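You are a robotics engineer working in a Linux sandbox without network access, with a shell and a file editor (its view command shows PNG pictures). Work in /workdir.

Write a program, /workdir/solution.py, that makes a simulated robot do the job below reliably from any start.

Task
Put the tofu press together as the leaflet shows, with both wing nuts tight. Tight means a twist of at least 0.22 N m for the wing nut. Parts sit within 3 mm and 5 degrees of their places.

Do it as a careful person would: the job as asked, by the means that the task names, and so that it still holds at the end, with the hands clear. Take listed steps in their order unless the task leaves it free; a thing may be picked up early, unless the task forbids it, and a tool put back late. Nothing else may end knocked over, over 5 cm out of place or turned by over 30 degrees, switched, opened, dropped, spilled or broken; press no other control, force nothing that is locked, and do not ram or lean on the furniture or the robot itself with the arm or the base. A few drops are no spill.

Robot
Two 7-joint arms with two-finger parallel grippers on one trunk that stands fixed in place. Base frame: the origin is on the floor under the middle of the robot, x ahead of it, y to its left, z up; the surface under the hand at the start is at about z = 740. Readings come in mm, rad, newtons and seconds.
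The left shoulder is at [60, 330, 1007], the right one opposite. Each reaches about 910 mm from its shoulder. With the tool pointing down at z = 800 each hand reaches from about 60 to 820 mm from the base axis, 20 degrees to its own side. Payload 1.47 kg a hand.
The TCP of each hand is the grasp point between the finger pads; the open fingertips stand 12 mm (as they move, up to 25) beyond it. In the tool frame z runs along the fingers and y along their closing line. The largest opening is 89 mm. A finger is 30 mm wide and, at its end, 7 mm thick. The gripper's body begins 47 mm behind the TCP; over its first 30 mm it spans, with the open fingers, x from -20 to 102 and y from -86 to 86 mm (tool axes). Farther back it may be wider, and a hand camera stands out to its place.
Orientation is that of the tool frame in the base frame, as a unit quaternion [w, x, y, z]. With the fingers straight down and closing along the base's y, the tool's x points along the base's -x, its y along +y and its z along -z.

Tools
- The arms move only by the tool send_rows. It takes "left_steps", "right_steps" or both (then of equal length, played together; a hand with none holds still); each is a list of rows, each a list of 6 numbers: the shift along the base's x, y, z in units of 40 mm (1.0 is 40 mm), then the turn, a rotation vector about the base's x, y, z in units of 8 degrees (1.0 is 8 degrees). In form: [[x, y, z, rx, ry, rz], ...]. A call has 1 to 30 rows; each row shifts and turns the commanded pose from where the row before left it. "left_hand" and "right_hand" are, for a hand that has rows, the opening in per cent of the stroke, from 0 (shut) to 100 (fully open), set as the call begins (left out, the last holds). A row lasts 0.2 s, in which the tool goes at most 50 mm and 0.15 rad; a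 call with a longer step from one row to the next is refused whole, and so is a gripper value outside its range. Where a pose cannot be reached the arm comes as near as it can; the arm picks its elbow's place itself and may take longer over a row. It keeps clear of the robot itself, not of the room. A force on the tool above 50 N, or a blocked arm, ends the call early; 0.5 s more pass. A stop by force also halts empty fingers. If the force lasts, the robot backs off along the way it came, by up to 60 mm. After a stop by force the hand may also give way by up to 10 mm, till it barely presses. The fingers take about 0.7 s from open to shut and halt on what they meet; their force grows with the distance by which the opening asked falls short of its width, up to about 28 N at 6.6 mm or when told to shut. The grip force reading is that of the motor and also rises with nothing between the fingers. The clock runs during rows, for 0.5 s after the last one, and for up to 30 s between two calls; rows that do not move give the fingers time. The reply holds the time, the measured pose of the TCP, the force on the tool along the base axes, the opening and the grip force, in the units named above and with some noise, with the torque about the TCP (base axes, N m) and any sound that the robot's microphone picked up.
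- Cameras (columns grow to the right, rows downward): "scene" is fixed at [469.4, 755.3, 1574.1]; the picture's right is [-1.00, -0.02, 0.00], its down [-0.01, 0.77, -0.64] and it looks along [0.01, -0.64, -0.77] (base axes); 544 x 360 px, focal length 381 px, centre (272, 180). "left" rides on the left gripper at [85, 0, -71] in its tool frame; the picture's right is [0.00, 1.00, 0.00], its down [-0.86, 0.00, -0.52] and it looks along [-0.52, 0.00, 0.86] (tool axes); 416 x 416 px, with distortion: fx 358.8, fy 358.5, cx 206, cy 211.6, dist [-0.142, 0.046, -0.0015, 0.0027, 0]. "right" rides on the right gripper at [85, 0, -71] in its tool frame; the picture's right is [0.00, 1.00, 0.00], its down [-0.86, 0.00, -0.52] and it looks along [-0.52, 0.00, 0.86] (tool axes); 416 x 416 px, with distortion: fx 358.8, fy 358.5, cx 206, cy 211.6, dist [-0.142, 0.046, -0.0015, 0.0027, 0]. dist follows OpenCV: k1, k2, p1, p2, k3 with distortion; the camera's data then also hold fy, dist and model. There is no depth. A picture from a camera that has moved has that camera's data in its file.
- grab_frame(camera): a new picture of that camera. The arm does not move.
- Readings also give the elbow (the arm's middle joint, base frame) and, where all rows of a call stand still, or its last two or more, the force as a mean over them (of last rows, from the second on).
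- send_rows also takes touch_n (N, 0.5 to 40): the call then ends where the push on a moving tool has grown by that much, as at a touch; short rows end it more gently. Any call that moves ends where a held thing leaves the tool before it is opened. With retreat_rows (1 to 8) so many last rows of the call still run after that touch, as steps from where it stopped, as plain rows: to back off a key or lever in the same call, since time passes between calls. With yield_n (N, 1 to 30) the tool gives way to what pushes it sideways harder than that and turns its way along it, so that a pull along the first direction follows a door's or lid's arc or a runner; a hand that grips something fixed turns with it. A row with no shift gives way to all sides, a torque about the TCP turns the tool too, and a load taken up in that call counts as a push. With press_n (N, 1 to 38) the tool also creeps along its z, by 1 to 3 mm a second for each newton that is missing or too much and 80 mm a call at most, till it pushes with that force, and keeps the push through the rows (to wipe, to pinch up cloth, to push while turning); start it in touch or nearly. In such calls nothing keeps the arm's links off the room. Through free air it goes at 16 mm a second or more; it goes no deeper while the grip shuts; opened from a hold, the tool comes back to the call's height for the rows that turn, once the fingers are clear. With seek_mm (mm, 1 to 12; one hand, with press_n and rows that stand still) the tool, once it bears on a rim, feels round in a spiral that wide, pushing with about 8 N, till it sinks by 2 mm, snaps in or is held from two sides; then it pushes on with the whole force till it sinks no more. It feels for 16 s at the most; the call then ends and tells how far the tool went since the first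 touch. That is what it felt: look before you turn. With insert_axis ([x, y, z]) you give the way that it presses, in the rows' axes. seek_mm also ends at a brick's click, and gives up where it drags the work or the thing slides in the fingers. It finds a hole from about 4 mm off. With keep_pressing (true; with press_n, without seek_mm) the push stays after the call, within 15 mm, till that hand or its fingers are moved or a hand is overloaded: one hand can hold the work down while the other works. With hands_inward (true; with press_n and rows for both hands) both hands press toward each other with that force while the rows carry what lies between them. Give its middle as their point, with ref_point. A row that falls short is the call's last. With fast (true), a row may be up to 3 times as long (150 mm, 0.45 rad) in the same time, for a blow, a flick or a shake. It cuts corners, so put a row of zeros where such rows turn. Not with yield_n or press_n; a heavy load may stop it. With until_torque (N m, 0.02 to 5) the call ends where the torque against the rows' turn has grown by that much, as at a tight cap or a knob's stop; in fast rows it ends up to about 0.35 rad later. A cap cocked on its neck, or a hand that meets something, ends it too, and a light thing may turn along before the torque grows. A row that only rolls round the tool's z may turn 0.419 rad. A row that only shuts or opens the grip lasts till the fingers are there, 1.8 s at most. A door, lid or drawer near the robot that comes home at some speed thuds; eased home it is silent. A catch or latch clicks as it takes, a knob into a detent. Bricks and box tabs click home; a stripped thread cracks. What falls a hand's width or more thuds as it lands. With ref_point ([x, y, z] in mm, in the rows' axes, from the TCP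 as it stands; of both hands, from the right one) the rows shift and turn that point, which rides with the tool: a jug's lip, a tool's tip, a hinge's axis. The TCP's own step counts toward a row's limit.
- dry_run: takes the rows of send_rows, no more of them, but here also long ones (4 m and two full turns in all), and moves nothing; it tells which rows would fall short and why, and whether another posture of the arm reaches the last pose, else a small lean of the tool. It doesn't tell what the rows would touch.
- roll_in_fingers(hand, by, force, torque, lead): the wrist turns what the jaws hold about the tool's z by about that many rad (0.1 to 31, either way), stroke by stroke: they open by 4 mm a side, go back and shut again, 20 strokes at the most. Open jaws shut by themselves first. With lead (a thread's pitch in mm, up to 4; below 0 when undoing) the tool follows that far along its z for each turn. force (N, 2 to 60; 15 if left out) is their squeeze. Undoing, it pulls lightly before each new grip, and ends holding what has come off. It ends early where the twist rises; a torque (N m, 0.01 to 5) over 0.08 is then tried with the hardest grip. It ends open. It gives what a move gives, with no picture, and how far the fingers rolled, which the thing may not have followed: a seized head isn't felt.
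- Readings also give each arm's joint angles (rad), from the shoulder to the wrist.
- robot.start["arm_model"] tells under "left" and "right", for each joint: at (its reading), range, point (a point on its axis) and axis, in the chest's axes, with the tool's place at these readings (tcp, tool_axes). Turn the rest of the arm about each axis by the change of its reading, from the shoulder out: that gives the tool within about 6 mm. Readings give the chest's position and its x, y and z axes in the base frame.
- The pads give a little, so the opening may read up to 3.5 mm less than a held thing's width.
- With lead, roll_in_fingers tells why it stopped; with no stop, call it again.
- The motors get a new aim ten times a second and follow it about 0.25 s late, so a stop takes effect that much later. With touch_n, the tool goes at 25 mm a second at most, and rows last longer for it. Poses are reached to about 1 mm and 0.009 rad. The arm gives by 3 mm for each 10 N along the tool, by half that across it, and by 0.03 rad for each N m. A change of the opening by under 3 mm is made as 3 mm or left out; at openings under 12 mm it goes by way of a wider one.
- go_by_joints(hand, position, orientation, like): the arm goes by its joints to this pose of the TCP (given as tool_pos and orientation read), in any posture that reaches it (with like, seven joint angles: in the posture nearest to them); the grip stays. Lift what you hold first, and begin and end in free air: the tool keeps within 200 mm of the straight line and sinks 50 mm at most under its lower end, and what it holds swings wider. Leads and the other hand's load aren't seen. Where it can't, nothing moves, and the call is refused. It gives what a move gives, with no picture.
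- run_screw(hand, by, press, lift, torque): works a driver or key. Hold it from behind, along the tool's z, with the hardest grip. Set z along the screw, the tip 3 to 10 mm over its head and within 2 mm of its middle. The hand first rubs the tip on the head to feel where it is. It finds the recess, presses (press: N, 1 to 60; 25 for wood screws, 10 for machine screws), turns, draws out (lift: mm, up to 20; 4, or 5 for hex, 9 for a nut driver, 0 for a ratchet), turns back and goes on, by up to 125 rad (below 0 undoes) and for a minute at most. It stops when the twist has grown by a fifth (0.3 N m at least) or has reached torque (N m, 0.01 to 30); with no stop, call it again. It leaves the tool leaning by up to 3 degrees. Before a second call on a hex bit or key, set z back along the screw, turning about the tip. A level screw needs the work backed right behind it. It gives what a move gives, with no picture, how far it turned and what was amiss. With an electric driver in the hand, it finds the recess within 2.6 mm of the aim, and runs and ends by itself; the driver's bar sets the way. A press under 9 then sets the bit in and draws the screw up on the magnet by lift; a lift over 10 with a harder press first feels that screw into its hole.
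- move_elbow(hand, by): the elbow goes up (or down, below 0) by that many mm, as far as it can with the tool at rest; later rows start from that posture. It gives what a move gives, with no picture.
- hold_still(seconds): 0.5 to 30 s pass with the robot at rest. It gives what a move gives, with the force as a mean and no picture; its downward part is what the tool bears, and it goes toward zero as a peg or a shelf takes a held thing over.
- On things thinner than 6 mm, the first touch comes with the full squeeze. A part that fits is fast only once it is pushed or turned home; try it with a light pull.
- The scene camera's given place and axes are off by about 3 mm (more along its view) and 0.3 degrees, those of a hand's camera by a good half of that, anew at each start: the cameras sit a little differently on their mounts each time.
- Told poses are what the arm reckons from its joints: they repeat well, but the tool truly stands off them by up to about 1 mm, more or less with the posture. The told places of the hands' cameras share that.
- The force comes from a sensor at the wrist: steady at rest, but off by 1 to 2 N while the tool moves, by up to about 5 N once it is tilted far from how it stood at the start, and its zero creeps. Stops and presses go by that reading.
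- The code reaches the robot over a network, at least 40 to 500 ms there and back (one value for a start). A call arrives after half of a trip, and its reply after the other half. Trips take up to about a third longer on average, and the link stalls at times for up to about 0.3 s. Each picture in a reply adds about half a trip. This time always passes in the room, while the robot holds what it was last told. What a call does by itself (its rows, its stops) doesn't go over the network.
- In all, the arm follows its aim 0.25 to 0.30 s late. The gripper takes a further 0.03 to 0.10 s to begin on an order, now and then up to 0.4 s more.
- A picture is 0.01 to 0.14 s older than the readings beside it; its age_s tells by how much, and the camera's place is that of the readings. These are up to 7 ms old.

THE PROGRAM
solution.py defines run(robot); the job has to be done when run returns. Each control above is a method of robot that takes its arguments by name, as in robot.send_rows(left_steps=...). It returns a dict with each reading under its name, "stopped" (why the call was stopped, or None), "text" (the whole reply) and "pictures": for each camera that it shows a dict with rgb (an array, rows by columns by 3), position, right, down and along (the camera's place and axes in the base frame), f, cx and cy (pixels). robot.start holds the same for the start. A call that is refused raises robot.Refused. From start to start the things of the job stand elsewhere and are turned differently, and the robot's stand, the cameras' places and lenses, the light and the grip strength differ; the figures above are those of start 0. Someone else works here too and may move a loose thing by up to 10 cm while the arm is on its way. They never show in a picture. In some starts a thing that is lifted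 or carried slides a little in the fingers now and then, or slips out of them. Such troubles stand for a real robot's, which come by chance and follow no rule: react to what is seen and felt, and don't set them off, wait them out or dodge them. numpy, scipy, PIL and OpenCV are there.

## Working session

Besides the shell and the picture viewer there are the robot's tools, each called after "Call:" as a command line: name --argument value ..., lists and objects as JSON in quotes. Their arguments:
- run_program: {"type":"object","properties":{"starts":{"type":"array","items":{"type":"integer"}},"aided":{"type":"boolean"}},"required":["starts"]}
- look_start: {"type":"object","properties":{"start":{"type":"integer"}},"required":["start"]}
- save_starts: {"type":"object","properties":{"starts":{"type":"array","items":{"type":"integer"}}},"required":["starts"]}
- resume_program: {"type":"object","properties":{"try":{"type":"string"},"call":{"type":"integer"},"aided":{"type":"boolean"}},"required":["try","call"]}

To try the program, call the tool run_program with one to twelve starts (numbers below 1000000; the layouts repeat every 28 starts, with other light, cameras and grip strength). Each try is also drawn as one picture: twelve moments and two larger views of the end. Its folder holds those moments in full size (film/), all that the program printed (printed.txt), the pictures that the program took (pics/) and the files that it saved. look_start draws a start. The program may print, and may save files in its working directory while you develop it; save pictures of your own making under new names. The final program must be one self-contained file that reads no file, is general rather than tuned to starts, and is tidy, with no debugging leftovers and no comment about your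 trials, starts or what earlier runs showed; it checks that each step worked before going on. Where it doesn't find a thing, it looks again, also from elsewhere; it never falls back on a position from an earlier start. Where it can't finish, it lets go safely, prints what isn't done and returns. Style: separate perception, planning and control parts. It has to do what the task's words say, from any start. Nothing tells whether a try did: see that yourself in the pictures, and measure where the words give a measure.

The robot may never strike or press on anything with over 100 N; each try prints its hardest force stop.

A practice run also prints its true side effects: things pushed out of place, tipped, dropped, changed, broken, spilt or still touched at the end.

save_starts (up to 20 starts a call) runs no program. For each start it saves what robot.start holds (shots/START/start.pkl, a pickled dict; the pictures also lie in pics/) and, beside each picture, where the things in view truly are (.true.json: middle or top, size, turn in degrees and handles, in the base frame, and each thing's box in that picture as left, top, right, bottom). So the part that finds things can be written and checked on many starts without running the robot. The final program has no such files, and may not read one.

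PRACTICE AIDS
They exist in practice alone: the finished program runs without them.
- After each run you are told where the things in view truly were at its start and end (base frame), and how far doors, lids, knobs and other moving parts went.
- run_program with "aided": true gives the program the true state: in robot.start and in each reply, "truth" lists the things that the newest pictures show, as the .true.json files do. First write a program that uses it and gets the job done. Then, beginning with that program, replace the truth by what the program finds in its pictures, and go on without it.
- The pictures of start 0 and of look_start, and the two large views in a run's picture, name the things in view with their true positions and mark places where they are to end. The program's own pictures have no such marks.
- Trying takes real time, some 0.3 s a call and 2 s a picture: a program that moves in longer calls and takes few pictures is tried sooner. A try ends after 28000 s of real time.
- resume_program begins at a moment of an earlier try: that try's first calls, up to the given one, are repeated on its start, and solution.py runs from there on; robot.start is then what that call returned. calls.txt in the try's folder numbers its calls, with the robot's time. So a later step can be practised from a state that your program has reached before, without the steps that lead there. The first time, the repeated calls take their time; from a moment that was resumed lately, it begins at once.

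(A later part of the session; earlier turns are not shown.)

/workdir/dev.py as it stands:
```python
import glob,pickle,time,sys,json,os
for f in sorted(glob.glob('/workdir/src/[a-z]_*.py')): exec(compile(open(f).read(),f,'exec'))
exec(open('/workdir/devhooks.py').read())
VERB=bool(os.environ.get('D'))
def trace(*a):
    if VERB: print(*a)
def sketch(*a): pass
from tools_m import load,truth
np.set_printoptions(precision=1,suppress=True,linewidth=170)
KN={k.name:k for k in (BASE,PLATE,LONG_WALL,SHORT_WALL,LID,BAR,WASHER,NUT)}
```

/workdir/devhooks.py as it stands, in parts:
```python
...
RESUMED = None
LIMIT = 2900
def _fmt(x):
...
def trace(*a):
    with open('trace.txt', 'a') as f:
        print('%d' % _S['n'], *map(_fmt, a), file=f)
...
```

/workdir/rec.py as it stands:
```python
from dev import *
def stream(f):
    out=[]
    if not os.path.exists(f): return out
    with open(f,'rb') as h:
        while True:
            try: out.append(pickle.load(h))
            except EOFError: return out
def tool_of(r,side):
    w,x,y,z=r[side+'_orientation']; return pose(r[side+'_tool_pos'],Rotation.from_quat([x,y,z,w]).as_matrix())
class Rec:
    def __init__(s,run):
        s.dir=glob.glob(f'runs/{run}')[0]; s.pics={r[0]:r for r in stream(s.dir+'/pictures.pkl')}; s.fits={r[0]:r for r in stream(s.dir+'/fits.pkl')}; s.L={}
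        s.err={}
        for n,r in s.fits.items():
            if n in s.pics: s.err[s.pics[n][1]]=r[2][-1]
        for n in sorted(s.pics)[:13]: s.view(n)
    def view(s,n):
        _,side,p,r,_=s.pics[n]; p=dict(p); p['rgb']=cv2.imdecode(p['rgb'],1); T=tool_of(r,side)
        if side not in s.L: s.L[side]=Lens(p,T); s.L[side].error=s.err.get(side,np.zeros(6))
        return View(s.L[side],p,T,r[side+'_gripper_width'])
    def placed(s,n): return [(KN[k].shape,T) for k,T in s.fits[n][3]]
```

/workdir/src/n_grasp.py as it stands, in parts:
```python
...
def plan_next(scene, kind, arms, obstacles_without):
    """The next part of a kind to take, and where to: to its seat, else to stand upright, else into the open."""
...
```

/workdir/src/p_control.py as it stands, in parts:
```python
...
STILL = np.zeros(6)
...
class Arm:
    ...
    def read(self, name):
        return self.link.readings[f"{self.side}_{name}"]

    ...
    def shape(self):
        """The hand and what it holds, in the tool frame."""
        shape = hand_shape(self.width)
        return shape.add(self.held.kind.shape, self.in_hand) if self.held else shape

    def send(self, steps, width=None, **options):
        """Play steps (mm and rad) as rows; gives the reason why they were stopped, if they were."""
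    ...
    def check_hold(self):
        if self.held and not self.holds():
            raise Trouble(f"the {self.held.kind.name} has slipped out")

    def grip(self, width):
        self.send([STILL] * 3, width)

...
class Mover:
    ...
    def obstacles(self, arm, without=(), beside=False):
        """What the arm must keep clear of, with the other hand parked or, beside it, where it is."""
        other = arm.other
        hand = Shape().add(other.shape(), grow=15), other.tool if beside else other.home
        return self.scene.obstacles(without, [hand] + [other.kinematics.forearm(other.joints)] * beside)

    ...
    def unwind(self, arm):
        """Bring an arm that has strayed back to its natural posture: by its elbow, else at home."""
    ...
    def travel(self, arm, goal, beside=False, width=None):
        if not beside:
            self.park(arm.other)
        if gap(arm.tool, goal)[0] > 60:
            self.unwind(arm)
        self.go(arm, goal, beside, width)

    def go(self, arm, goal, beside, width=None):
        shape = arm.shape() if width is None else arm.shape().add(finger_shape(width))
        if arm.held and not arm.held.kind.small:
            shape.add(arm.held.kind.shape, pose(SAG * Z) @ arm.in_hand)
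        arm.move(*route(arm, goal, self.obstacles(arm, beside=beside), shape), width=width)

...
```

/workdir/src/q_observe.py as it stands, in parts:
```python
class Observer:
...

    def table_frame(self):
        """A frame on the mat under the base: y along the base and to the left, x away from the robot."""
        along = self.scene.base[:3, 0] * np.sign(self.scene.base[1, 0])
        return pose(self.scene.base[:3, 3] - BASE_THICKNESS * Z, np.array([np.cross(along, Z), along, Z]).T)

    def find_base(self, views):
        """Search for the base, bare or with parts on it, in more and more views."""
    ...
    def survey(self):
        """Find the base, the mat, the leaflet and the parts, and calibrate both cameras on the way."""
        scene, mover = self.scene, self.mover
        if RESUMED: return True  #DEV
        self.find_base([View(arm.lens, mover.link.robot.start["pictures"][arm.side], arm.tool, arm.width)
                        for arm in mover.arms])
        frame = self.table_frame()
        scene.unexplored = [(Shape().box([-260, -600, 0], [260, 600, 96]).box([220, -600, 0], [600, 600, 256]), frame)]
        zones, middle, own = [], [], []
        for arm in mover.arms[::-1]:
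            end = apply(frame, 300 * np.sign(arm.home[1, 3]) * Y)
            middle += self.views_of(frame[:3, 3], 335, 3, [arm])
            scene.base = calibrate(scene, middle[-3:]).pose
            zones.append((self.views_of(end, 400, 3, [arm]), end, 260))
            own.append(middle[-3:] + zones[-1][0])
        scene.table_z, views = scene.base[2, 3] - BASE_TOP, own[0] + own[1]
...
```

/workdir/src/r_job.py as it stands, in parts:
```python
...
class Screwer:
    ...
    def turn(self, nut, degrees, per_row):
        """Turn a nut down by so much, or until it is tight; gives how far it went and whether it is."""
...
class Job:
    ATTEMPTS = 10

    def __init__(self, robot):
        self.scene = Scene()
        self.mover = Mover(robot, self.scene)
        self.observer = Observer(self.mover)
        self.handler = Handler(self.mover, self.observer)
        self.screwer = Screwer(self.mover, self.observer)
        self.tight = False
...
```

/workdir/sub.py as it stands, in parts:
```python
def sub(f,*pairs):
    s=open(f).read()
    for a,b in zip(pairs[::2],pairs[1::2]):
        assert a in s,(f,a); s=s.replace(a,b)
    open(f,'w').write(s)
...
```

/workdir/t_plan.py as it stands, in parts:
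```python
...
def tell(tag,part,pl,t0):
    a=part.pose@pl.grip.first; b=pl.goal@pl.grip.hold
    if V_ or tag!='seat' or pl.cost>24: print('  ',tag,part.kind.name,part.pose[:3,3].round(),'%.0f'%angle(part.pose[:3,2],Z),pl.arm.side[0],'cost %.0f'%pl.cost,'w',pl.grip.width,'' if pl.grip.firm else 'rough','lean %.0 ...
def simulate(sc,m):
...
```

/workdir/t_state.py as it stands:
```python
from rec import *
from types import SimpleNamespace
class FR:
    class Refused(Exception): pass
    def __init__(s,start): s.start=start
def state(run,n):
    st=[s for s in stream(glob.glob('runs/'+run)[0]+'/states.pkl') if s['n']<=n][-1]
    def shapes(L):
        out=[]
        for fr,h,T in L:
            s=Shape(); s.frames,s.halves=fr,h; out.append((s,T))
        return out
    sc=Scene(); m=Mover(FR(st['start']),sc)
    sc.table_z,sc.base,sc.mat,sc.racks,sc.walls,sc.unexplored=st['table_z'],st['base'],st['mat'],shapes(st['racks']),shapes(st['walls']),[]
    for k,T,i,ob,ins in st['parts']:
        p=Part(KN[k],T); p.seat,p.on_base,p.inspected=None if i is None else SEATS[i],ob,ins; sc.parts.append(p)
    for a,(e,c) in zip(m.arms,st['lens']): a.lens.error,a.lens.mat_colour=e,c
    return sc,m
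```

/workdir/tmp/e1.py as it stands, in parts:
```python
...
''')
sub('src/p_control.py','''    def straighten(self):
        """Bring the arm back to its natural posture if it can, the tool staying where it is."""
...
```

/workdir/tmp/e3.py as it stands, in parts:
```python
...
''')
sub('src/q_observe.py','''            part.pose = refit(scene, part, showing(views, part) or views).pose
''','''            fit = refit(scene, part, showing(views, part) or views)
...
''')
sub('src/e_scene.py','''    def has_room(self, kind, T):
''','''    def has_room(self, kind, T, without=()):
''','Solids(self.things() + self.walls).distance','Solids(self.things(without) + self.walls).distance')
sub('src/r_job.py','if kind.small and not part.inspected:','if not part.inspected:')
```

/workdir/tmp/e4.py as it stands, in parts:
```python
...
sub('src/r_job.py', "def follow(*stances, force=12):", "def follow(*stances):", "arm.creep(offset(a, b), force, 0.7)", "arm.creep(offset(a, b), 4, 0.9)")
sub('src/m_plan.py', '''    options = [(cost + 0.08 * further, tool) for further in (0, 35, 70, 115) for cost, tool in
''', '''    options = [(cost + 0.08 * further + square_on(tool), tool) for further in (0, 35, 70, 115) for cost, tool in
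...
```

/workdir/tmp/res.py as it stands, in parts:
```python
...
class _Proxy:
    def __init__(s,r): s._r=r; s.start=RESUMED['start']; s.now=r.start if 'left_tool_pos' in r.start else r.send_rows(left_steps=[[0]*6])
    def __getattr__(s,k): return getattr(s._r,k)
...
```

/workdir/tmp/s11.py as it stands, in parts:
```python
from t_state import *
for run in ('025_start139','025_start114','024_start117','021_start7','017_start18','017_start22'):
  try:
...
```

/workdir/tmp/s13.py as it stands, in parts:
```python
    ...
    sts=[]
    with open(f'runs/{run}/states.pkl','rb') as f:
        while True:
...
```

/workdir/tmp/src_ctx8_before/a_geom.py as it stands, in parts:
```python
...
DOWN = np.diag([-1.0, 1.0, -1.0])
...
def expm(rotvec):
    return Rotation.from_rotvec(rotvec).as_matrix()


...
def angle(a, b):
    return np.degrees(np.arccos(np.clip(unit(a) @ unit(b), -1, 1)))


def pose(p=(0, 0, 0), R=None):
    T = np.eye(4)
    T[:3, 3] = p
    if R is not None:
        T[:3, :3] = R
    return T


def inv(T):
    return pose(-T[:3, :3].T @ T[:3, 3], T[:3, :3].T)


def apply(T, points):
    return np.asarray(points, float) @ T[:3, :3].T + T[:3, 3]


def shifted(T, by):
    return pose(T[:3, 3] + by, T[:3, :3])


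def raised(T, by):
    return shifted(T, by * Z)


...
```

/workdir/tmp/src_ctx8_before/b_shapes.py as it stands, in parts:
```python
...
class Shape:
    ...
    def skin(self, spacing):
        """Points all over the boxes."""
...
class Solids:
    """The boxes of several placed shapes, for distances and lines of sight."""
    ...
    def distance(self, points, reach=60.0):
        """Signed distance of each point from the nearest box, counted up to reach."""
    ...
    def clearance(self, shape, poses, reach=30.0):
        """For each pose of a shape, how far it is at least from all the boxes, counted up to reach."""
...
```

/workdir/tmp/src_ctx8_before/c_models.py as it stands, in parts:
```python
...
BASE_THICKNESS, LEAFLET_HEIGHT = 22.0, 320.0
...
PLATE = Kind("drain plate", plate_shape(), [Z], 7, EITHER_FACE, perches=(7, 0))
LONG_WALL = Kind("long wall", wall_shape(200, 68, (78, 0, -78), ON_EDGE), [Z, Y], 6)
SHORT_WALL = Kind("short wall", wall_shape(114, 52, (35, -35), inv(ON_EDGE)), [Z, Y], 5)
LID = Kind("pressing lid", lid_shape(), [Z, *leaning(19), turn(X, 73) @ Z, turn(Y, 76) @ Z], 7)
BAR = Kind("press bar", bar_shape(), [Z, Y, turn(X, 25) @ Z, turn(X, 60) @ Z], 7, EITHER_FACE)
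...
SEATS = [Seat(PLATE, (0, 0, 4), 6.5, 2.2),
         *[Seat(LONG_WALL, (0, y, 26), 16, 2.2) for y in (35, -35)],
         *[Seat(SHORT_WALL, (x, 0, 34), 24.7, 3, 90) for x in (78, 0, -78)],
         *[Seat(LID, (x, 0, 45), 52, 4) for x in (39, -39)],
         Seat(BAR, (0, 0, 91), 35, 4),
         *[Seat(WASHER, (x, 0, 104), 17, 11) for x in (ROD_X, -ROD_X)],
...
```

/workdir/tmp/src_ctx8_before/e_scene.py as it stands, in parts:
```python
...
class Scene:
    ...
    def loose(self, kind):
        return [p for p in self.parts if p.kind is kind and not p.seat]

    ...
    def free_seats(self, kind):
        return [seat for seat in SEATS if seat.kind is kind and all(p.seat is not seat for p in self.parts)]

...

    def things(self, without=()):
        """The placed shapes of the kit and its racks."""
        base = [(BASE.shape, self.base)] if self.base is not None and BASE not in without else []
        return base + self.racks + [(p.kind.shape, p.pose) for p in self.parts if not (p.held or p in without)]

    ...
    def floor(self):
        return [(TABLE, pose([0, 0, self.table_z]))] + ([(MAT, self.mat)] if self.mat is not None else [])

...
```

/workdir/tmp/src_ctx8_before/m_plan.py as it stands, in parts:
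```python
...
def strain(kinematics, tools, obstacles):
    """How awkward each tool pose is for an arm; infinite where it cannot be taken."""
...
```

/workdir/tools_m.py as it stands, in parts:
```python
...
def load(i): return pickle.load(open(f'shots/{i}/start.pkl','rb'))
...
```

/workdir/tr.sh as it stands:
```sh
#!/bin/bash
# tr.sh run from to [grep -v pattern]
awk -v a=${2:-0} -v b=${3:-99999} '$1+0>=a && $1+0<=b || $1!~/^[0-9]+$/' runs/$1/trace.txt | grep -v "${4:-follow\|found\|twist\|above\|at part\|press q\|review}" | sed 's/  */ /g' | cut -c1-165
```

View /workdir/runs/029_start160/film.png

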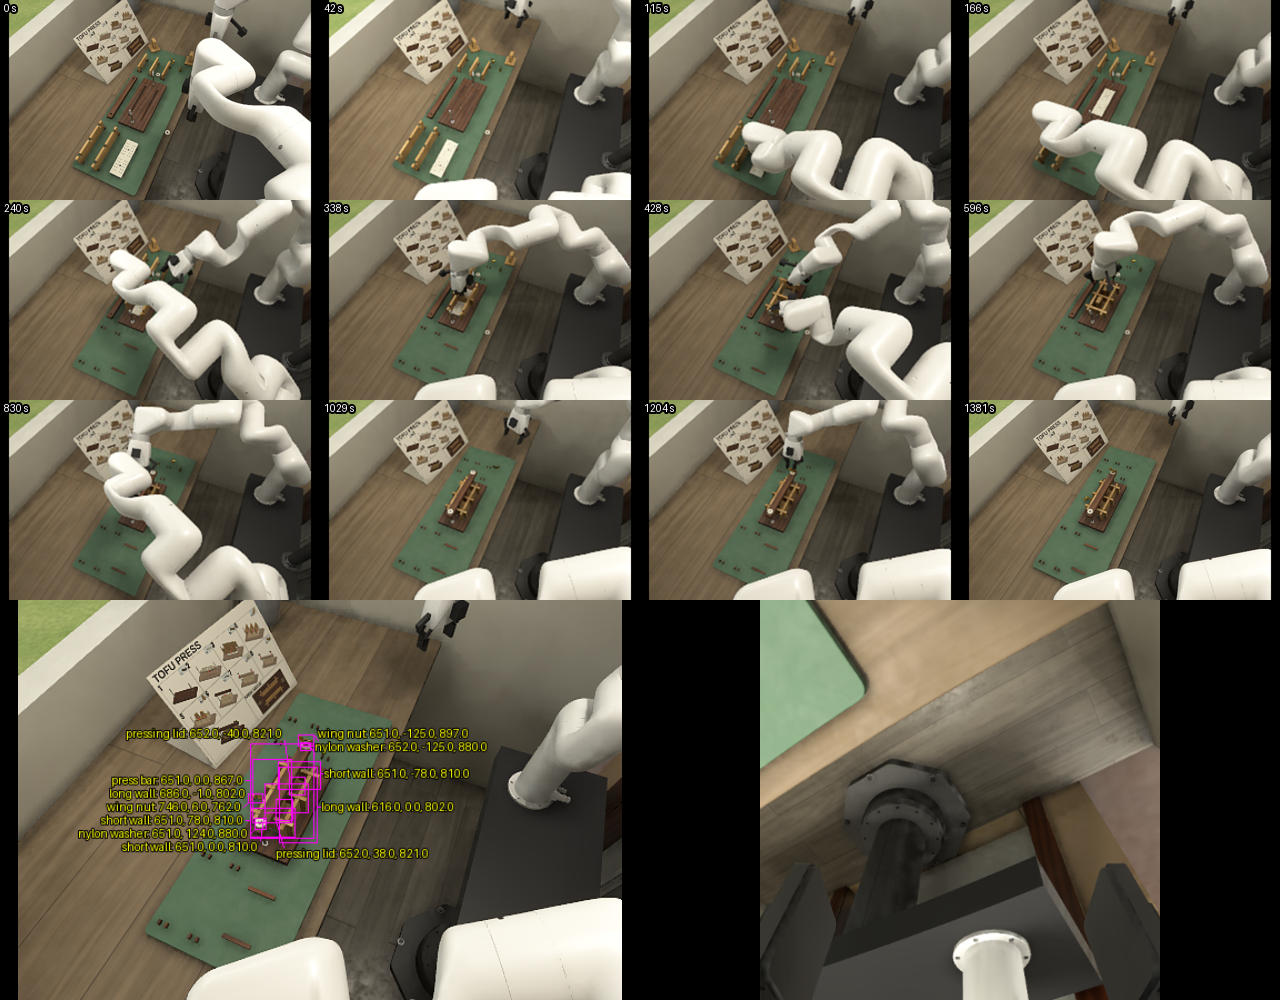

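```bash
cd /workdir && cat > tmp/s15.py <<'E'
from rec import *
for run in sys.argv[1:]:
    L=list(stream(f'runs/{run}/log.pkl'))
    T=[l for l in open(f'runs/{run}/trace.txt') if ' SEAT ' in l or ' DOWN ' in l]
    print(run,'lifts',len(T))
    for i,(n,c,a,r) in enumerate(L):
        if r.get('stopped') and 'left the tool' in r['stopped']:
            side='left' if 'left_steps' in a else 'right'
            last=[l for l in T if int(l.split()[0])<=n][-1]
            print('  ',n,' '.join(last.split()[1:5]),'from',last[last.index('['):last.index(']')+1],'tool',np.round(r[side+'_tool_pos']),'w',r[side+'_gripper_width'],'rows',len(a[side+'_steps']),r['stopped'][:20])
E
PYTHONPATH=$PYTHONPATH:/workdir python tmp/s15.py 027_start113 027_start132 029_start160 029_start136 026_start122 012_start1 021_start7 022_start7 023_start7; grep -h "slid q" runs/027_start113/trace.txt runs/027_start132/trace.txt runs/029_start160/trace.txt runs/029_start136/trace.txt; ls tmp/*.py; cat t_stress.py
```

```text
027_start113 lifts 20
   326 nylon washer SEAT left from [313.9 419.8 757.3] tool [427. 324. 966.] w 0.0 rows 20 stopped in row 14 (l
   392 wing nut SEAT right from [354.1 -149.5 764.6] tool [447.  14. 954.] w 0.0 rows 8 stopped in row 7 (ri
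   447 wing nut SEAT left from [434.9 -94.6 764.5] tool [437. -94. 940.] w 0.0 rows 20 stopped in row 5 (le
   549 wing nut DOWN right from [453.7 -12.9 761.6] tool [447. -28. 801.] w 0.0 rows 6 stopped in row 3 (ri
   576 wing nut DOWN left from [446.2 -9.9 762.2] tool [452. -24. 804.] w 0.0 rows 3 stopped in row 1 (le
027_start132 lifts 23
029_start160 lifts 18
   248 press bar SEAT right from [775.5 -1.3 763.2] tool [ 750. -103.  967.] w 0.0 rows 12 stopped in row 6 (ri
   373 wing nut SEAT right from [555.7 -300.3 765.1] tool [ 634. -169.  925.] w 0.0 rows 27 stopped in row 20 (r
   430 wing nut SEAT right from [575.1 -338.6 765.1] tool [ 595. -282.  845.] w 0.0 rows 15 stopped in row 4 (ri
   517 wing nut DOWN right from [701.2 -176.7 762.8] tool [ 696. -179.  799.] w 0.0 rows 7 stopped in row 4 (ri
   545 wing nut DOWN right from [704.3 -178.9 763.1] tool [678. -83. 968.] w 0.0 rows 27 stopped in row 10 (r
029_start136 lifts 19
   94 long wall SEAT left from [524.3 394.5 786.9] tool [ 520.  381. 1008.] w 0.0 rows 30 stopped in row 8 (le
026_start122 lifts 16
   494 wing nut DOWN left from [522.5 -105.0 760.8] tool [ 518. -118.  782.] w 3.5 rows 10 stopped in row 10 (l
012_start1 lifts 16
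   169 short wall SEAT right from [500.2 -96.3 780.3] tool [494. -83. 936.] w 0.0 rows 30 stopped in row 10 (r
   187 short wall SEAT left from [575.5 -96.0 780.4] tool [574. -88. 910.] w 0.0 rows 30 stopped in row 4 (le
   231 short wall SEAT right from [514.2 -99.1 786.6] tool [499. -39. 970.] w 0.0 rows 19 stopped in row 7 (ri
   435 short wall DOWN right from [314.6 -1.2 759.0] tool [317. -41. 793.] w 6.3 rows 7 stopped in row 5 (ri
021_start7 lifts 11
022_start7 lifts 4
   509 wing nut DOWN left from [322.1 -44.1 745.8] tool [ 310.  -37. 1013.] w 0.0 rows 27 stopped in row 8 (le
023_start7 lifts 11
   396 NUT DOWN right cost from [322.1 -43.8 746.3] tool [ 500. -375.  898.] w 0.0 rows 11 stopped in row 7 (ri
   426 NUT DOWN right cost from [322.1 -43.8 746.3] tool [ 490. -356.  834.] w 27.9 rows 14 stopped in row 9 (ri
   593 NUT DOWN right cost from [557.0 -358.5 762.8] tool [ 537. -370.  809.] w 0.0 rows 24 stopped in row 10 (r
303    slid q 0.49 69 [-1.1 -0.2 -0.8 0.1 0.2 -0.2]
356    slid q 0.44 67 [-1.9 -0.3 0.8 0.0 1.1 0.2]
359    slid q 0.46 67 [-0.4 -0.3 0.4 -0.2 1.2 3.5]
65    slid q 0.49 390 [-0.2 -0.9 19.7 0.5 -1.5 -0.1]
259    slid q 0.61 225 [-9.4 -0.0 13.4 0.2 -4.3 -0.3]
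403    slid q 0.46 84 [0.1 0.2 -0.4 -0.0 2.7 0.4]
406    slid q 0.49 83 [-0.1 0.0 -0.4 -0.1 1.9 1.2]
429    slid q 0.57 82 [0.0 -0.5 0.3 0.0 -2.2 0.8]
317    slid q 0.42 90 [-0.1 -0.2 -0.1 0.1 1.5 -1.1]
320    slid q 0.49 90 [-0.1 -0.2 -0.9 0.1 1.1 -0.7]
341    slid q 0.45 74 [0.3 0.5 0.2 0.1 -1.3 0.5]
336    slid q 0.56 99 [0.6 0.6 -0.2 0.4 1.6 -2.5]
tmp/d1.py
tmp/d2.py
tmp/d3.py
tmp/e1.py
tmp/e2.py
tmp/e3.py
tmp/e4.py
tmp/e5.py
tmp/res.py
tmp/s10.py
tmp/s11.py
tmp/s12.py
tmp/s13.py
tmp/s14.py
tmp/s15.py
tmp/s7.py
tmp/s8.py
tmp/s9.py
tmp/solution_027.py
tmp/t.py
tmp/t1.py
tmp/t_side.py
tmp/x_nut.py
tmp/x_post.py
tmp/x_wall.py
"""python t_stress.py run call KIND seed count where : random resting poses -> planner"""
from t_state import *
from t_plan import tell
import t_plan; t_plan.V_=1
from scipy import optimize as op
def drop(sc,kind,xy,rng,others):
    sol=Solids(others+sc.floor()+sc.walls); pts=kind.shape.skin(min(4.0,kind.radius/9)); pts=np.vstack([pts,kind.shape.edge])
    com=np.array([0,0,{'wing nut':-2.5,'pressing lid':-14}.get(kind.name,0)])
    T=pose([*xy,sc.table_z+kind.radius+40],Rotation.random(random_state=rng.integers(1e9)).as_matrix())
    def sink(T):
        for _ in range(400):
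            d=sol.distance(apply(T,pts),10).min()
            if d<0.03: break
            T=raised(T,-d)
        return T
    def rest(T):
        T=raised(T,1.5)
        k=0
        while sol.distance(apply(T,pts),3).min()<0.03 and k<8: T=raised(T,1); k+=1
        return sink(T)
    T=sink(T); h=apply(T,com)[2]
    for it in range(500):
        s=8*0.992**it*(1 if kind.small else 0.6)
        P=apply(T,pts); c=P[np.argmin(sol.distance(P,3)+rng.random(len(P))*0.2)]
        w=rng.normal(size=3)*np.radians(s)*[1,1,0.2]
        T2=rest(pose(c)@pose(R=expm(w))@pose(-c)@T); h2=apply(T2,com)[2]
        if h2<h-1e-3 and h-h2<4+kind.radius*0.1: T,h=T2,h2
    return T
if __name__=='__main__':
    run,call,kn,seed,count,where=sys.argv[1:7]; rng=np.random.default_rng(int(seed)); kind=globals()[kn]
    for n in range(int(count)):
        sc,m=state(run,int(call))
        for p in sc.loose(kind): sc.parts.remove(p)
        if where=='edge':
            s=rng.choice([-1,1]); d=rng.uniform(-4,12)*(1 if kind.small else 2)
            loc=[rng.uniform(-420,420),s*(160+d),0] if rng.random()<0.7 else [s*(420+d),rng.uniform(-160,160),0]
            xy=apply(sc.mat,loc)[:2]
        else:
            while True:
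                xy=apply(sc.mat,[rng.uniform(-420,420),rng.uniform(-160,160),0])[:2]
                d=Solids(sc.things()).distance(np.array([[*xy,760.]]))[0]
                if 3<d<(22 if kind.small else 50): break
        T=drop(sc,kind,xy,rng,sc.things()); part=Part(kind,T); sc.parts.append(part); t0=time.time()
        loc=apply(inv(sc.mat),T[:3,3]).round()
        try: pl,_=plan_next(sc,kind,m.arms,m.obstacles_without); print(n,loc,end=''); tell('seat' if pl.seat else 'down',part,pl,t0); pl.giver and print('       PASS')
        except Trouble as e:
            print(n,loc,'NONE',T[:3,3].round(),'tilt %.0f'%angle(T[:3,2],Z),T[:3,2].round(2),T[:3,0].round(2),'%.1fs'%(time.time()-t0)); pickle.dump((run,call,kn,T),open(f'tmp/none_{kn}_{seed}_{n}.pkl','wb'))
        sys.stdout.flush()
```

```bash
cd /workdir && grep -n "table_frame" src/*.py; grep -n "def path" -A16 src/k_kin.py; python - <<'E'
from sub import *
sub('src/q_observe.py',
'''    def table_frame(self):
        """A frame on the mat under the base: y along the base and to the left, x away from the robot."""
        along = self.scene.base[:3, 0] * np.sign(self.scene.base[1, 0])
        return pose(self.scene.base[:3, 3] - BASE_THICKNESS * Z, np.array([np.cross(along, Z), along, Z]).T)

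''','',
'''        frame = self.table_frame()
        scene.unexplored''','''        frame = scene.table_frame()
        scene.unexplored''',
'frame = self.table_frame()','frame = self.scene.table_frame()')
sub('src/e_scene.py',
'''    def things(self, without=()):''','''    def table_frame(self):
        """A frame on the mat under the base: y along the base and to the left, x away from the robot."""
        along = self.base[:3, 0] * np.sign(self.base[1, 0])
        return pose(self.base[:3, 3] - BASE_THICKNESS * Z, np.array([np.cross(along, Z), along, Z]).T)

    def things(self, without=()):''')
s=open('src/m_plan.py').read().rstrip('\n')+'''


def skirting(scene, arm, goal, obstacles):
    """Tool poses that take a small part low along the press's near side, where the straight way leads over it."""
    frame = scene.table_frame()
    start, end = (apply(inv(frame), (T @ arm.in_hand)[:3, 3]) for T in (arm.tool, goal))
    crosses = (np.abs(np.linspace(start, end, 40)[:, :2]) < (70, 100)).all(1).any()
    if crosses and (start[0] < -70 or abs(start[1]) > 150):
        for height, like in itertools.product((45, 70, 100), (arm.tool, goal)):
            lane = apply(frame, [(-110, y, height) for y in np.linspace(*np.clip((start[1], end[1]), -190, 190), 16)])
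            tools = np.array([shifted(like, spot - (like @ arm.in_hand)[:3, 3]) for spot in lane])
            if obstacles.clearance(arm.shape(), tools).min() > 15 and strain(arm.kinematics, tools, obstacles).max() < 40:
                return [tools[0], tools[-1]]
    return []


'''
open('src/m_plan.py','w').write(s)
sub('src/p_control.py',
'''            self.unwind(arm)
        self.go(arm, goal, beside, width)
''','''            self.unwind(arm)
        if arm.held and arm.held.kind.small:
            for tool in skirting(self.scene, arm, goal, self.obstacles(arm, beside=True)):
                trace('   skirting', tool[:3, 3])  #DEV
                self.go(arm, tool, beside)
        self.go(arm, goal, beside, width)
''')
sub('src/r_job.py','ATTEMPTS = 10','ATTEMPTS = 24')
sub('devhooks.py','LIMIT = 2900','LIMIT = 4500')
E
cat > tmp/x_drop.py <<'E'
# dev: drop parts on purpose, to practise recovery
_rng = np.random.default_rng(SEED)
_dropped = {}
def inject(handler, arm):
    part = arm.held; kind = part.kind
    if kind.name not in DROPS or _dropped.get(kind.name, 0) >= len(DROPS[kind.name]): return
    if part.pose[2, 2] < 0.9 and not kind.small: return
    k = _dropped.get(kind.name, 0); _dropped[kind.name] = k + 1
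    share = DROPS[kind.name][k]
    if share is None: return
    seat = handler.scene.base @ handler.scene.free_seats(kind)[0].pose
    at = (arm.tool @ arm.in_hand)[:3, 3]
    to = at + share * (seat[:3, 3] - at) + np.r_[_rng.uniform(-15, 15, 2), 0]
    goal = shifted(arm.tool, (to - at) * [1, 1, 0] + _rng.uniform(20, 70) * Z)
    goal = pose(goal[:3, 3], expm(_rng.normal(size=3) * [0.1, 0.1, 0.25]) @ goal[:3, :3])
    while handler.scene.obstacles().clearance(arm.shape(), [goal])[0] < 28: goal = raised(goal, 10)
    handler.mover.travel(arm, goal)
    trace('INJECT drop', kind.name, (arm.tool @ arm.in_hand)[:3, 3])
    arm.send([STILL] * 4, arm.held_width + 14)
    arm.send([STILL] * 4, 0)
    arm.check_hold()
E
cat > tmp/x_a.py <<'E'
SEED=1; DROPS={'drain plate':[0.3],'long wall':[0.15,0.75],'short wall':[0.1,0.35,0.8],'pressing lid':[0.1,0.6],'press bar':[0.2]}
E
cat tmp/x_drop.py >> tmp/x_a.py; python resume.py 029_start133 30 tmp/x_a.py
```

```text
src/q_observe.py:15:    def table_frame(self):
src/q_observe.py:45:        frame = self.table_frame()
src/q_observe.py:99:        frame = self.table_frame()
75:    def path(self, q, start, goal, stride=36.0, spin=0.14, roll_rate=0.3):
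76-        """Poses from start to goal along a straight line, rolling the way the last joint allows."""
77-        tip = logm(swing(start[:3, 2], goal[:3, 2]))
78-        rest = (expm(tip) @ start[:3, :3]).T @ goal[:3, :3]
79-        roll = np.arctan2(rest[1, 0], rest[0, 0])
80-        shift = goal[:3, 3] - start[:3, 3]
81-
82-        def at(s, r):
83-            return pose(start[:3, 3] + s * shift, expm(s * tip) @ start[:3, :3] @ expm(s * r * Z))
84-
85-        if np.linalg.norm(shift) > 30 or abs(roll) + np.linalg.norm(tip) > 0.3:
86-            rolls = [roll, roll - 2 * np.pi * (np.sign(roll) or 1)]
87-            qs = np.array([q, q])
88-            for s in np.linspace(0, 1, 13)[1:]:
89-                qs, _ = self.track(qs, np.array([at(s, r) for r in rolls]), 2)
90-            roll = rolls[int(abs(qs[0, 6]) > abs(qs[1, 6]) + 0.25)]
91-        only_rolls = np.linalg.norm(tip) < 0.03 and np.linalg.norm(shift) < 2
2725 lines
resume 029_start133 call 30
```

Call:
resume_program --try "029_start133" --call 30

```text
start 133: the program ran to its end; ended at 525 s after 196 calls; force stops 0; side effects: none; picture: runs/030_start133/film.png
truly, at the start (base frame, mm): drain plate middle [405.0, 295.0, 765.0], turned -90.0 degrees; long wall middle [495.0, 295.0, 788.0], turned -90.0 degrees; long wall middle [575.0, 295.0, 788.0], turned -90.0 degrees; short wall middle [425.0, -245.0, 780.0], turned -90.0 degrees; short wall middle [500.0, -245.0, 780.0], turned -90.0 degrees; short wall middle [575.0, -245.0, 780.0], turned -90.0 degrees; pressing lid middle [503.0, -443.0, 786.0], turned -124.0 degrees; pressing lid middle [367.0, -386.0, 791.0], turned -178.0 degrees; press bar middle [575.0, 0.0, 763.0], turned -90.0 degrees; nylon washer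 middle [297.0, 24.0, 758.0], turned -108.0 degrees; nylon washer middle [282.0, -65.0, 752.0], turned 29.0 degrees; wing nut middle [623.0, -333.0, 748.0], turned 64.0 degrees; wing nut middle [355.0, -300.0, 765.0], turned -90.0 degrees; press base middle [450.0, 0.0, 823.0], turned -90.0 degrees; tofu press board middle [450.0, 0.0, 753.0], turned -90.0 degrees; tofu press leaflet middle [815.0, -280.0, 873.0], turned -89.0 degrees
truly, at the end (base frame, mm): drain plate middle [450.0, -1.0, 780.0], turned 90.0 degrees; long wall middle [416.0, 1.0, 802.0], turned 90.0 degrees; long wall middle [532.0, 105.0, 776.0], turned -90.0 degrees; short wall middle [425.0, -245.0, 780.0], turned -90.0 degrees; short wall middle [500.0, -245.0, 780.0], turned -90.0 degrees; short wall middle [575.0, -245.0, 780.0], turned -90.0 degrees; pressing lid middle [503.0, -443.0, 786.0], turned -124.0 degrees; pressing lid middle [367.0, -386.0, 791.0], turned -178.0 degrees; press bar middle [579.0, -1.0, 763.0], turned -90.0 degrees; nylon washer middle [297.0, 24.0, 758.0], turned -108.0 degrees; nylon washer middle [282.0, -65.0, 752.0], turned 29.0 degrees; wing nut middle [355.0, -300.0, 765.0], turned -90.0 degrees
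Trying again: the drain plate has slipped out.
Trying again: the long wall has slipped out.
Trying again: the long wall has slipped out.
Trying again: there is no way to take the long wall.
Trying again: there is no way to take the long wall.
Trying again: there is no way to take the long wall.
Trying again: there is no way to take the long wall.
Trying again: there is no way to take the long wall.
Trying again: there is no way to take the long wall.
Trying again: there is no way to take the long wall.
Trying again: there is no way to take the long wall.
Trying again: there is no way to take the long wall.
Trying again: there is no way to take the long wall.
Trying again: there is no way to take the long wall.
Trying again: there is no way to take the long wall.
Trying again: there is no way to take the long wall.
Trying again: there is no way to take the long wall.
Trying again: there is no way to take the long wall.
Trying again: there is no way to take the long wall.
Trying again: there is no way to take the long wall.
Trying again: there is no way to take the long wall.
Trying again: there is no way to take the long wall.
Trying again: there is no way to take the long wall.
Trying again: there is no way to take the long wall.
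Trying again: there is no way to take the long wall.
Trying again: there is no way to take the long wall.
Trying again: there is no way to take the long wall.
Giving up: a step failed again and again.
Not done: a long wall is not in place; a short wall is not in place; a short wall is not in place; a short wall is not in place; a pressing lid is not in place; a pressing lid is not in place; a press bar is not in place; a nylon washer is not in place; a nylon washer is not in place; a wing nut is not in place; a wing nut is not in place; the wing nuts are not tight.
```

```bash
cd /workdir && ./tr.sh 030_start133 0 152 "above\|twist\|push\|at part\|press q\|held q\|False 0 False\| end \| left [0-9-]\|torque grew" | cut -c1-200; ls runs/030_start133 | grep jpg | tail -5
```

```text
30 drain plate SEAT left cost 9.5 [404.6 295.3 762.8] tilt 0.58 lean 0.58 0.06 w 58 skew 0 firm True to [449.7 -0.4 778.2] 0.06
33 confirm [-0.3 0.4 0.7 -0.0 -0.5 0.0] q 0.91 p 0.93 n 140
36 gripped 57.9 58 (-0.20 -0.70 1.6)
38 INJECT drop drain plate [416.7 218.0 921.0]
39 SOUND heard: thud
40 TROUBLE the drain plate has slipped out
48 review long wall [575.0 295.0 786.0] q 0.87 p 0.93 n 422
48 review long wall [495.0 295.0 786.0] q 0.82 p 0.89 n 865
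48 review nylon washer [297.0 24.0 756.0] q 0.66 p 0.58 n 67
48 guess drain plate [408.0 296.0 762.0] q 0.22 p 0.04 n 537
48 found drain plate [415.0 219.0 771.0] q 0.73 p 0.95 n 492
54 inspect drain plate [414.6 218.6 768.5] ((8 0.88 0.98) (8 0.88 0.98) (8 0.88 0.98) (8 0.88 0.98))
54 drain plate SEAT left cost 10.0 [414.6 218.6 768.5] tilt 8.4 lean 8.4 0.06 w 58 skew 0 firm True to [449.7 -0.4 778.2] 0.06
57 confirm [-0.4 0.1 0.2 0.1 -0.9 0.2] q 0.88 p 0.94 n 140
60 gripped 57.9 58 (-0.40 0.30 1.2)
81 seated? q 0.89 338 [0.4 0.1 0.1 0.1 -0.0 0.0]
81 long wall SEAT left cost 0.33 [494.4 295.4 786.1] tilt 0.04 lean 0.04 0.06 w 10 skew 0 firm True to [414.5 0.2 800.0] 0.06
85 confirm [0.0 0.0 -0.0 -0.0 0.0 0.0] q 0.89 p 0.92 n 172
88 gripped 9.9 10 (0.40 0.00 -0.30)
90 INJECT drop long wall [491.7 249.1 853.7]
92 TROUBLE the long wall has slipped out
100 review long wall [574.0 296.0 786.0] q 0.83 p 0.91 n 1013
100 review nylon washer [297.0 24.0 756.0] q 0.72 p 0.66 n 50
100 review nylon washer [282.0 -66.0 751.0] q 0.00 p 0.00 n 0
100 guess long wall [494.0 295.0 786.0] q 0.08 p -0.23 n 918
100 found long wall [455.0 248.0 761.0] q 0.50 p 0.91 n 824
106 inspect long wall [455.3 248.2 768.5] ((89 0.89 0.97) (89 0.88 0.97) (89 0.88 0.97) (89 0.89 0.97))
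106 long wall SEAT left cost 0.88 [574.5 295.1 786.1] tilt 0.06 lean 0.06 0.06 w 10 skew 0 firm True to [414.5 0.2 800.0] 0.06
109 confirm [-0.2 0.4 -0.1 0.0 0.0 0.0] q 0.90 p 0.93 n 172
112 gripped 9.9 10 (0.50 0.00 0.00)
114 INJECT drop long wall [449.2 84.7 951.1]
116 TROUBLE the long wall has slipped out
125 review press bar [575.0 -0.0 761.0] q 0.87 p 0.78 n 584
125 review nylon washer [297.0 24.0 756.0] q 0.78 p 0.84 n 182
125 review long wall [455.0 248.0 768.0] q 0.84 p 0.94 n 574
125 guess long wall [574.0 297.0 786.0] q 0.04 p -0.96 n 219
125 found long wall [530.0 105.0 774.0] q 0.85 p 0.97 n 941
131 inspect long wall [530.1 105.5 774.2] ((122 0.81 0.97) (90 0.32 0.79) (90 0.32 0.79) (90 0.32 0.79))
131 long wall SEAT right cost 12.6 [455.3 248.4 768.7] tilt 87.8 lean 87.8 0.06 w 10 skew 0 firm True to [414.5 0.2 800.0] 0.06
134 confirm [-0.2 0.0 -0.1 -0.1 0.1 0.0] q 0.90 p 0.98 n 176
138 gripped 68.1 68 (-0.30 0.00 0.00)
139 PASS at [530.0 185.8 883.3] giver cost 8.6 leans 45.0 45.0
145 held out [0.2 -0.0 0.0 -0.2 0.0 0.0] q 0.89 n 326
148 gripped 9.9 10 (-1.4 1.5 1.2)
k0142_align.jpg
k0145_pass.jpg
k0157_align.jpg
k0160_align.jpg
k0176_seated.jpg
```

View /workdir/runs/030_start133/film.png

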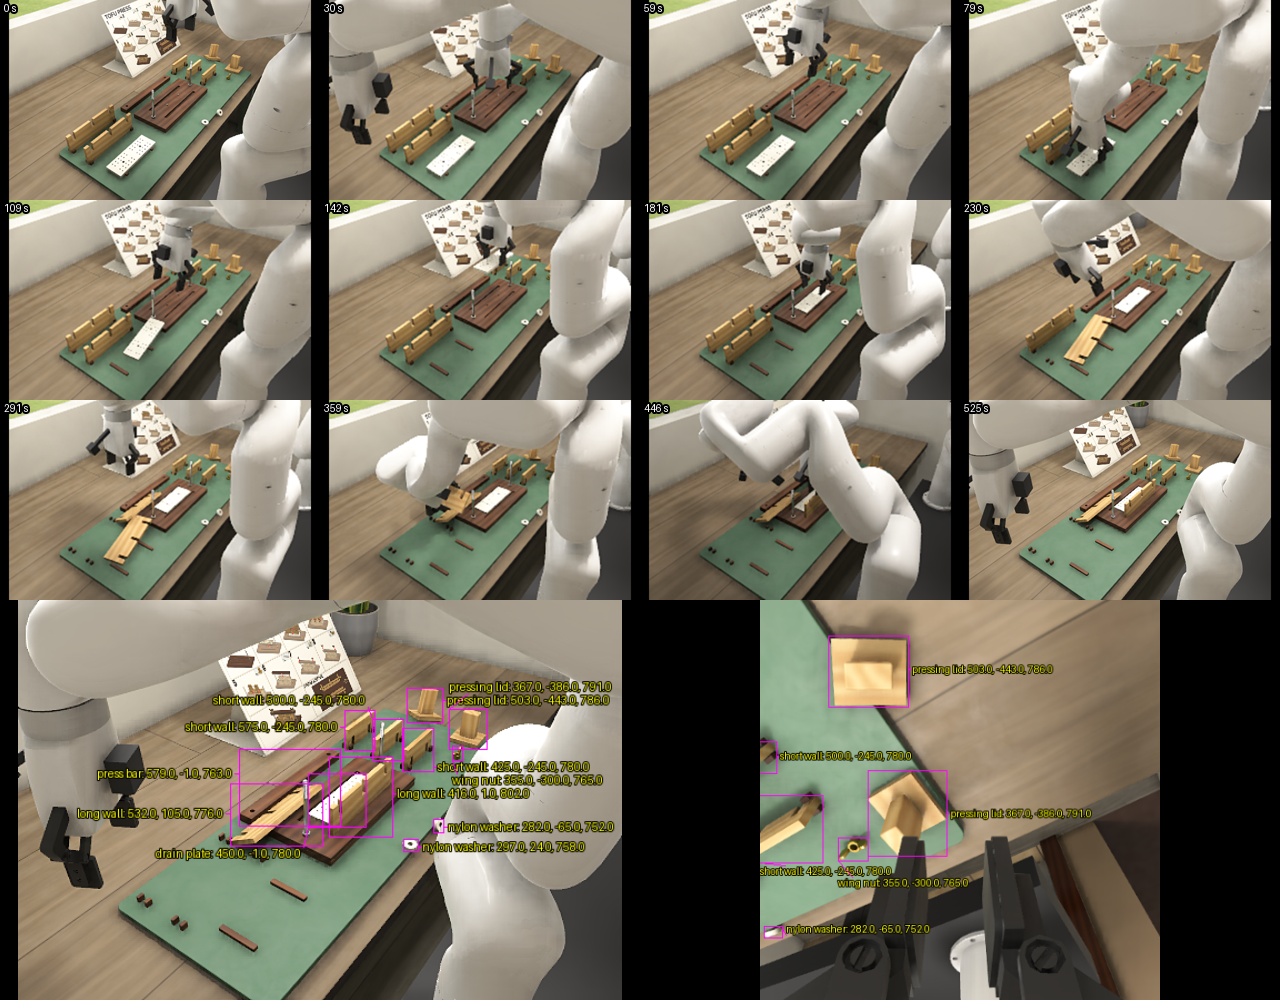

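```bash
cd /workdir && cat src/b_shapes.py | sed -n 60,137p; cat > t_falls.py <<'E'
"""python t_falls.py make seed count | test [filter] : fallen parts along their carry lines -> planner"""
from t_stress import *
RUNS=['029_start133','029_start136','029_start160','027_start113','027_start119','026_start116','026_start121','025_start139']
def stage(run,kind,k):
    for st in stream(f'runs/{run}/states.pkl'):
        n=sum(p[0]==kind.name and p[2] is not None for p in st['parts']); m=sum(p[2] is not None for p in st['parts'])
        if m==[s.kind for s in SEATS].index(kind)+k: return st['n']
if __name__=='__main__':
  if sys.argv[1]=='make':
    rng=np.random.default_rng(int(sys.argv[2]))
    for i in range(int(sys.argv[3])):
        kind=[LONG_WALL,SHORT_WALL,LID,SHORT_WALL,LONG_WALL,BAR,SHORT_WALL,LID,PLATE][i%9]
        run=RUNS[rng.integers(len(RUNS))]; call=stage(run,kind,rng.integers(sum(s.kind is kind for s in SEATS)))
        sc,m=state(run,call); part=sc.loose(kind)[rng.integers(len(sc.loose(kind)))]; idx=sc.parts.index(part); sc.parts.remove(part)
        seat=(sc.base@sc.free_seats(kind)[0].pose)[:2,3]; share=rng.random()**2
        xy=part.pose[:2,3]+share*(seat-part.pose[:2,3])+rng.normal(size=2)*25
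        sol=Solids(sc.things()+sc.floor()); pts=np.vstack([kind.shape.skin(min(5.0,kind.radius/9)),kind.corners])
        com=np.array([0,0,{'pressing lid':-14}.get(kind.name,0)])
        T=pose([*xy,1060],turn(Z,rng.normal()*25+90*(kind is SHORT_WALL)*share)@part.pose[:3,:3]@turn(X,rng.choice([-1,1])*rng.uniform(25,80)*(1 if kind in(LONG_WALL,SHORT_WALL,LID) else 0.4)))
        def sink(T):
            for _ in range(400):
                d=sol.distance(apply(T,pts),20).min()
                if d<0.05: break
                T=raised(T,-d)
            return T
        T=sink(T); h=apply(T,com)[2]
        for it in range(900):
            s=6*0.996**it; P=apply(T,pts); c=P[np.argmin(sol.distance(P,3)+rng.random(len(P))*0.3)]
            T2=raised(pose(c)@pose(R=expm(rng.normal(size=3)*np.radians(s)*[1,1,0.15]*rng.random(3)**2*2))@pose(-c)@T,1.0); k=0
            while sol.distance(apply(T2,pts),3).min()<0.05 and k<6: T2=raised(T2,1); k+=1
            if k==6: continue
            T2=sink(T2); h2=apply(T2,com)[2]
            if h2<h-1e-3: T,h=T2,h2
        os.makedirs('tmp/falls',exist_ok=True); pickle.dump((run,call,kind.name,idx,T,share),open(f'tmp/falls/{kind.name[:3]}{sys.argv[2]}_{i}.pkl','wb'))
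  else:
    for f in sorted(sum([glob.glob(f'tmp/falls/{a}.pkl') for a in sys.argv[2:]],[])):
        run,call,kn,idx,T,share=pickle.load(open(f,'rb')); kind=KN[kn]; sc,m=state(run,call); part=sc.parts[idx]; part.pose=T
        for p in sc.loose(kind):
            if p is not part: sc.parts.remove(p)
        loc=apply(inv(sc.table_frame()),T[:3,3]).round(); t0=time.time(); print(f[10:-4],sc.base[:2,3].round(-1),loc,'x-tilt %.0f'%(90-angle(T[:3,0],Z)),end='')
        try:
            pl,_=plan_next(sc,kind,m.arms,m.obstacles_without)
            print(' tilt %.0f'%angle(T[:3,2],Z),'SEAT' if pl.seat else 'DOWN %.0f'%angle(pl.goal[:3,2],Z),'PASS w%d'%pl.giver.grip.width if pl.giver else 'w%d'%pl.grip.width,'cost %.0f'%pl.cost,'%.0fs'%(time.time()-t0))
        except Trouble as e: print(' tilt %.0f'%angle(T[:3,2],Z),'NONE','%.0fs'%(time.time()-t0))
        sys.stdout.flush()
E
export OMP_NUM_THREADS=1; (timeout 500 python t_falls.py make 1 45 > tmp/o1.txt 2>&1 &); time timeout 500 python t_falls.py make 2 45; sleep 5; cat tmp/o1.txt; ls tmp/falls | wc -l
```

```text
        """Take in the boxes of another shape."""
        self.frames = np.append(self.frames, T @ other.frames, 0)
        self.halves = np.append(self.halves, other.halves + grow, 0)
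        return self

    def corners(self):
        signs = np.array(list(itertools.product((-1, 1), repeat=3)))
        return np.array([apply(F, signs * h) for F, h in zip(self.frames, self.halves)])

    def skin(self, spacing):
        """Points all over the boxes."""
        points = []
        for F, h in zip(self.frames, self.halves):
            grid = np.stack(np.meshgrid(*[np.linspace(-e, e, int(2 * e / spacing) + 2) for e in h]), -1).reshape(-1, 3)
            points.append(apply(F, grid[(np.abs(grid) > h - 1e-6).any(1)]))
        points = np.vstack(points)
        return points[Solids([(self, np.eye(4))]).distance(points) > -0.5]


class Solids:
    """The boxes of several placed shapes, for distances and lines of sight."""

    def __init__(self, placed):
        placed = list(placed)
        frames = np.concatenate([T @ s.frames for s, T in placed] + [np.zeros((0, 4, 4))])
        self.halves = np.concatenate([s.halves for s, _ in placed] + [np.zeros((0, 3))])
        self.R, self.p = frames[:, :3, :3], frames[:, :3, 3]

    def distance(self, points, reach=60.0):
        """Signed distance of each point from the nearest box, counted up to reach."""
        flat = points.reshape(-1, 3)
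        best = np.full(len(flat), reach)
        spans = (np.abs(self.R) @ self.halves[..., None])[..., 0] + reach
        near = ((self.p + spans > flat.min(0)) & (self.p - spans < flat.max(0))).all(1)
        for R, p, h in zip(self.R[near], self.p[near], self.halves[near]):
            out = np.abs(R.T @ flat.T - (p @ R)[:, None]) - h[:, None]
            best = np.minimum(best, np.sqrt((np.maximum(out, 0) ** 2).sum(0)) + np.minimum(out.max(0), 0))
        return best.reshape(points.shape[:-1])

    def clearance(self, shape, poses, reach=30.0):
        """For each pose of a shape, how far it is at least from all the boxes, counted up to reach."""
        F = np.asarray(poses)[:, None] @ shape.frames
        centres, radii = F[..., :3, 3], np.linalg.norm(shape.halves, axis=1)
        best = np.full(len(F), reach)
        for B, p, h in zip(self.R, self.p, self.halves):
            outside = np.maximum(np.abs((centres - p) @ B) - h, 0)
            i, j = np.nonzero((outside ** 2).sum(2) < (radii + reach) ** 2)
            if len(i):
                own, d = F[i, j, :3, :3].transpose(0, 2, 1) @ B, (centres[i, j] - p) @ B
                crossed = np.cross(own[:, :, None], np.eye(3)).reshape(-1, 9, 3)
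                axes = np.concatenate([own, np.broadcast_to(np.eye(3), own.shape), unit(crossed + 1e-7)], 1)
                spans = np.abs(axes) @ h + (np.abs(axes @ own.transpose(0, 2, 1)) * shape.halves[j, None]).sum(2)
                np.minimum.at(best, i, (np.abs(axes @ d[..., None])[..., 0] - spans).max(1))
        return best

    def hides(self, points, eye, grow=0.0, lead=0.4):
        """Which points lie behind some box as seen from the eye."""
        if not len(self.p) or not len(points):
            return np.zeros(len(points), bool)
        rays = points - eye
        length = np.linalg.norm(rays, axis=1)
        origin = np.einsum("bij,bi->bj", self.R, eye - self.p)[..., None]
        way = self.R.transpose(0, 2, 1) @ (rays / length[:, None]).T
        scale = 1 / np.where(np.abs(way) < 1e-9, 1e-9, way)
        middle, spread = -origin * scale, (self.halves[..., None] + grow) * np.abs(scale)
        enter, leave = (middle - spread).max(1), (middle + spread).min(1)
        return ((enter < leave) & (enter < length - lead) & (enter > 0)).any(0)


def circle(radius, at=(0, 0), n=20):
    a = np.arange(n) * 2 * np.pi / n
    return at + radius / np.cos(np.pi / n) ** 0.7 * np.c_[np.cos(a), np.sin(a)]


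def rectangle(a, b, at=(0, 0)):
    return at + np.array([[-a, -b], [a, -b], [a, b], [-a, b]], float)


90
real	1m31.451s
user	1m28.154s
sys	0m0.217s
```

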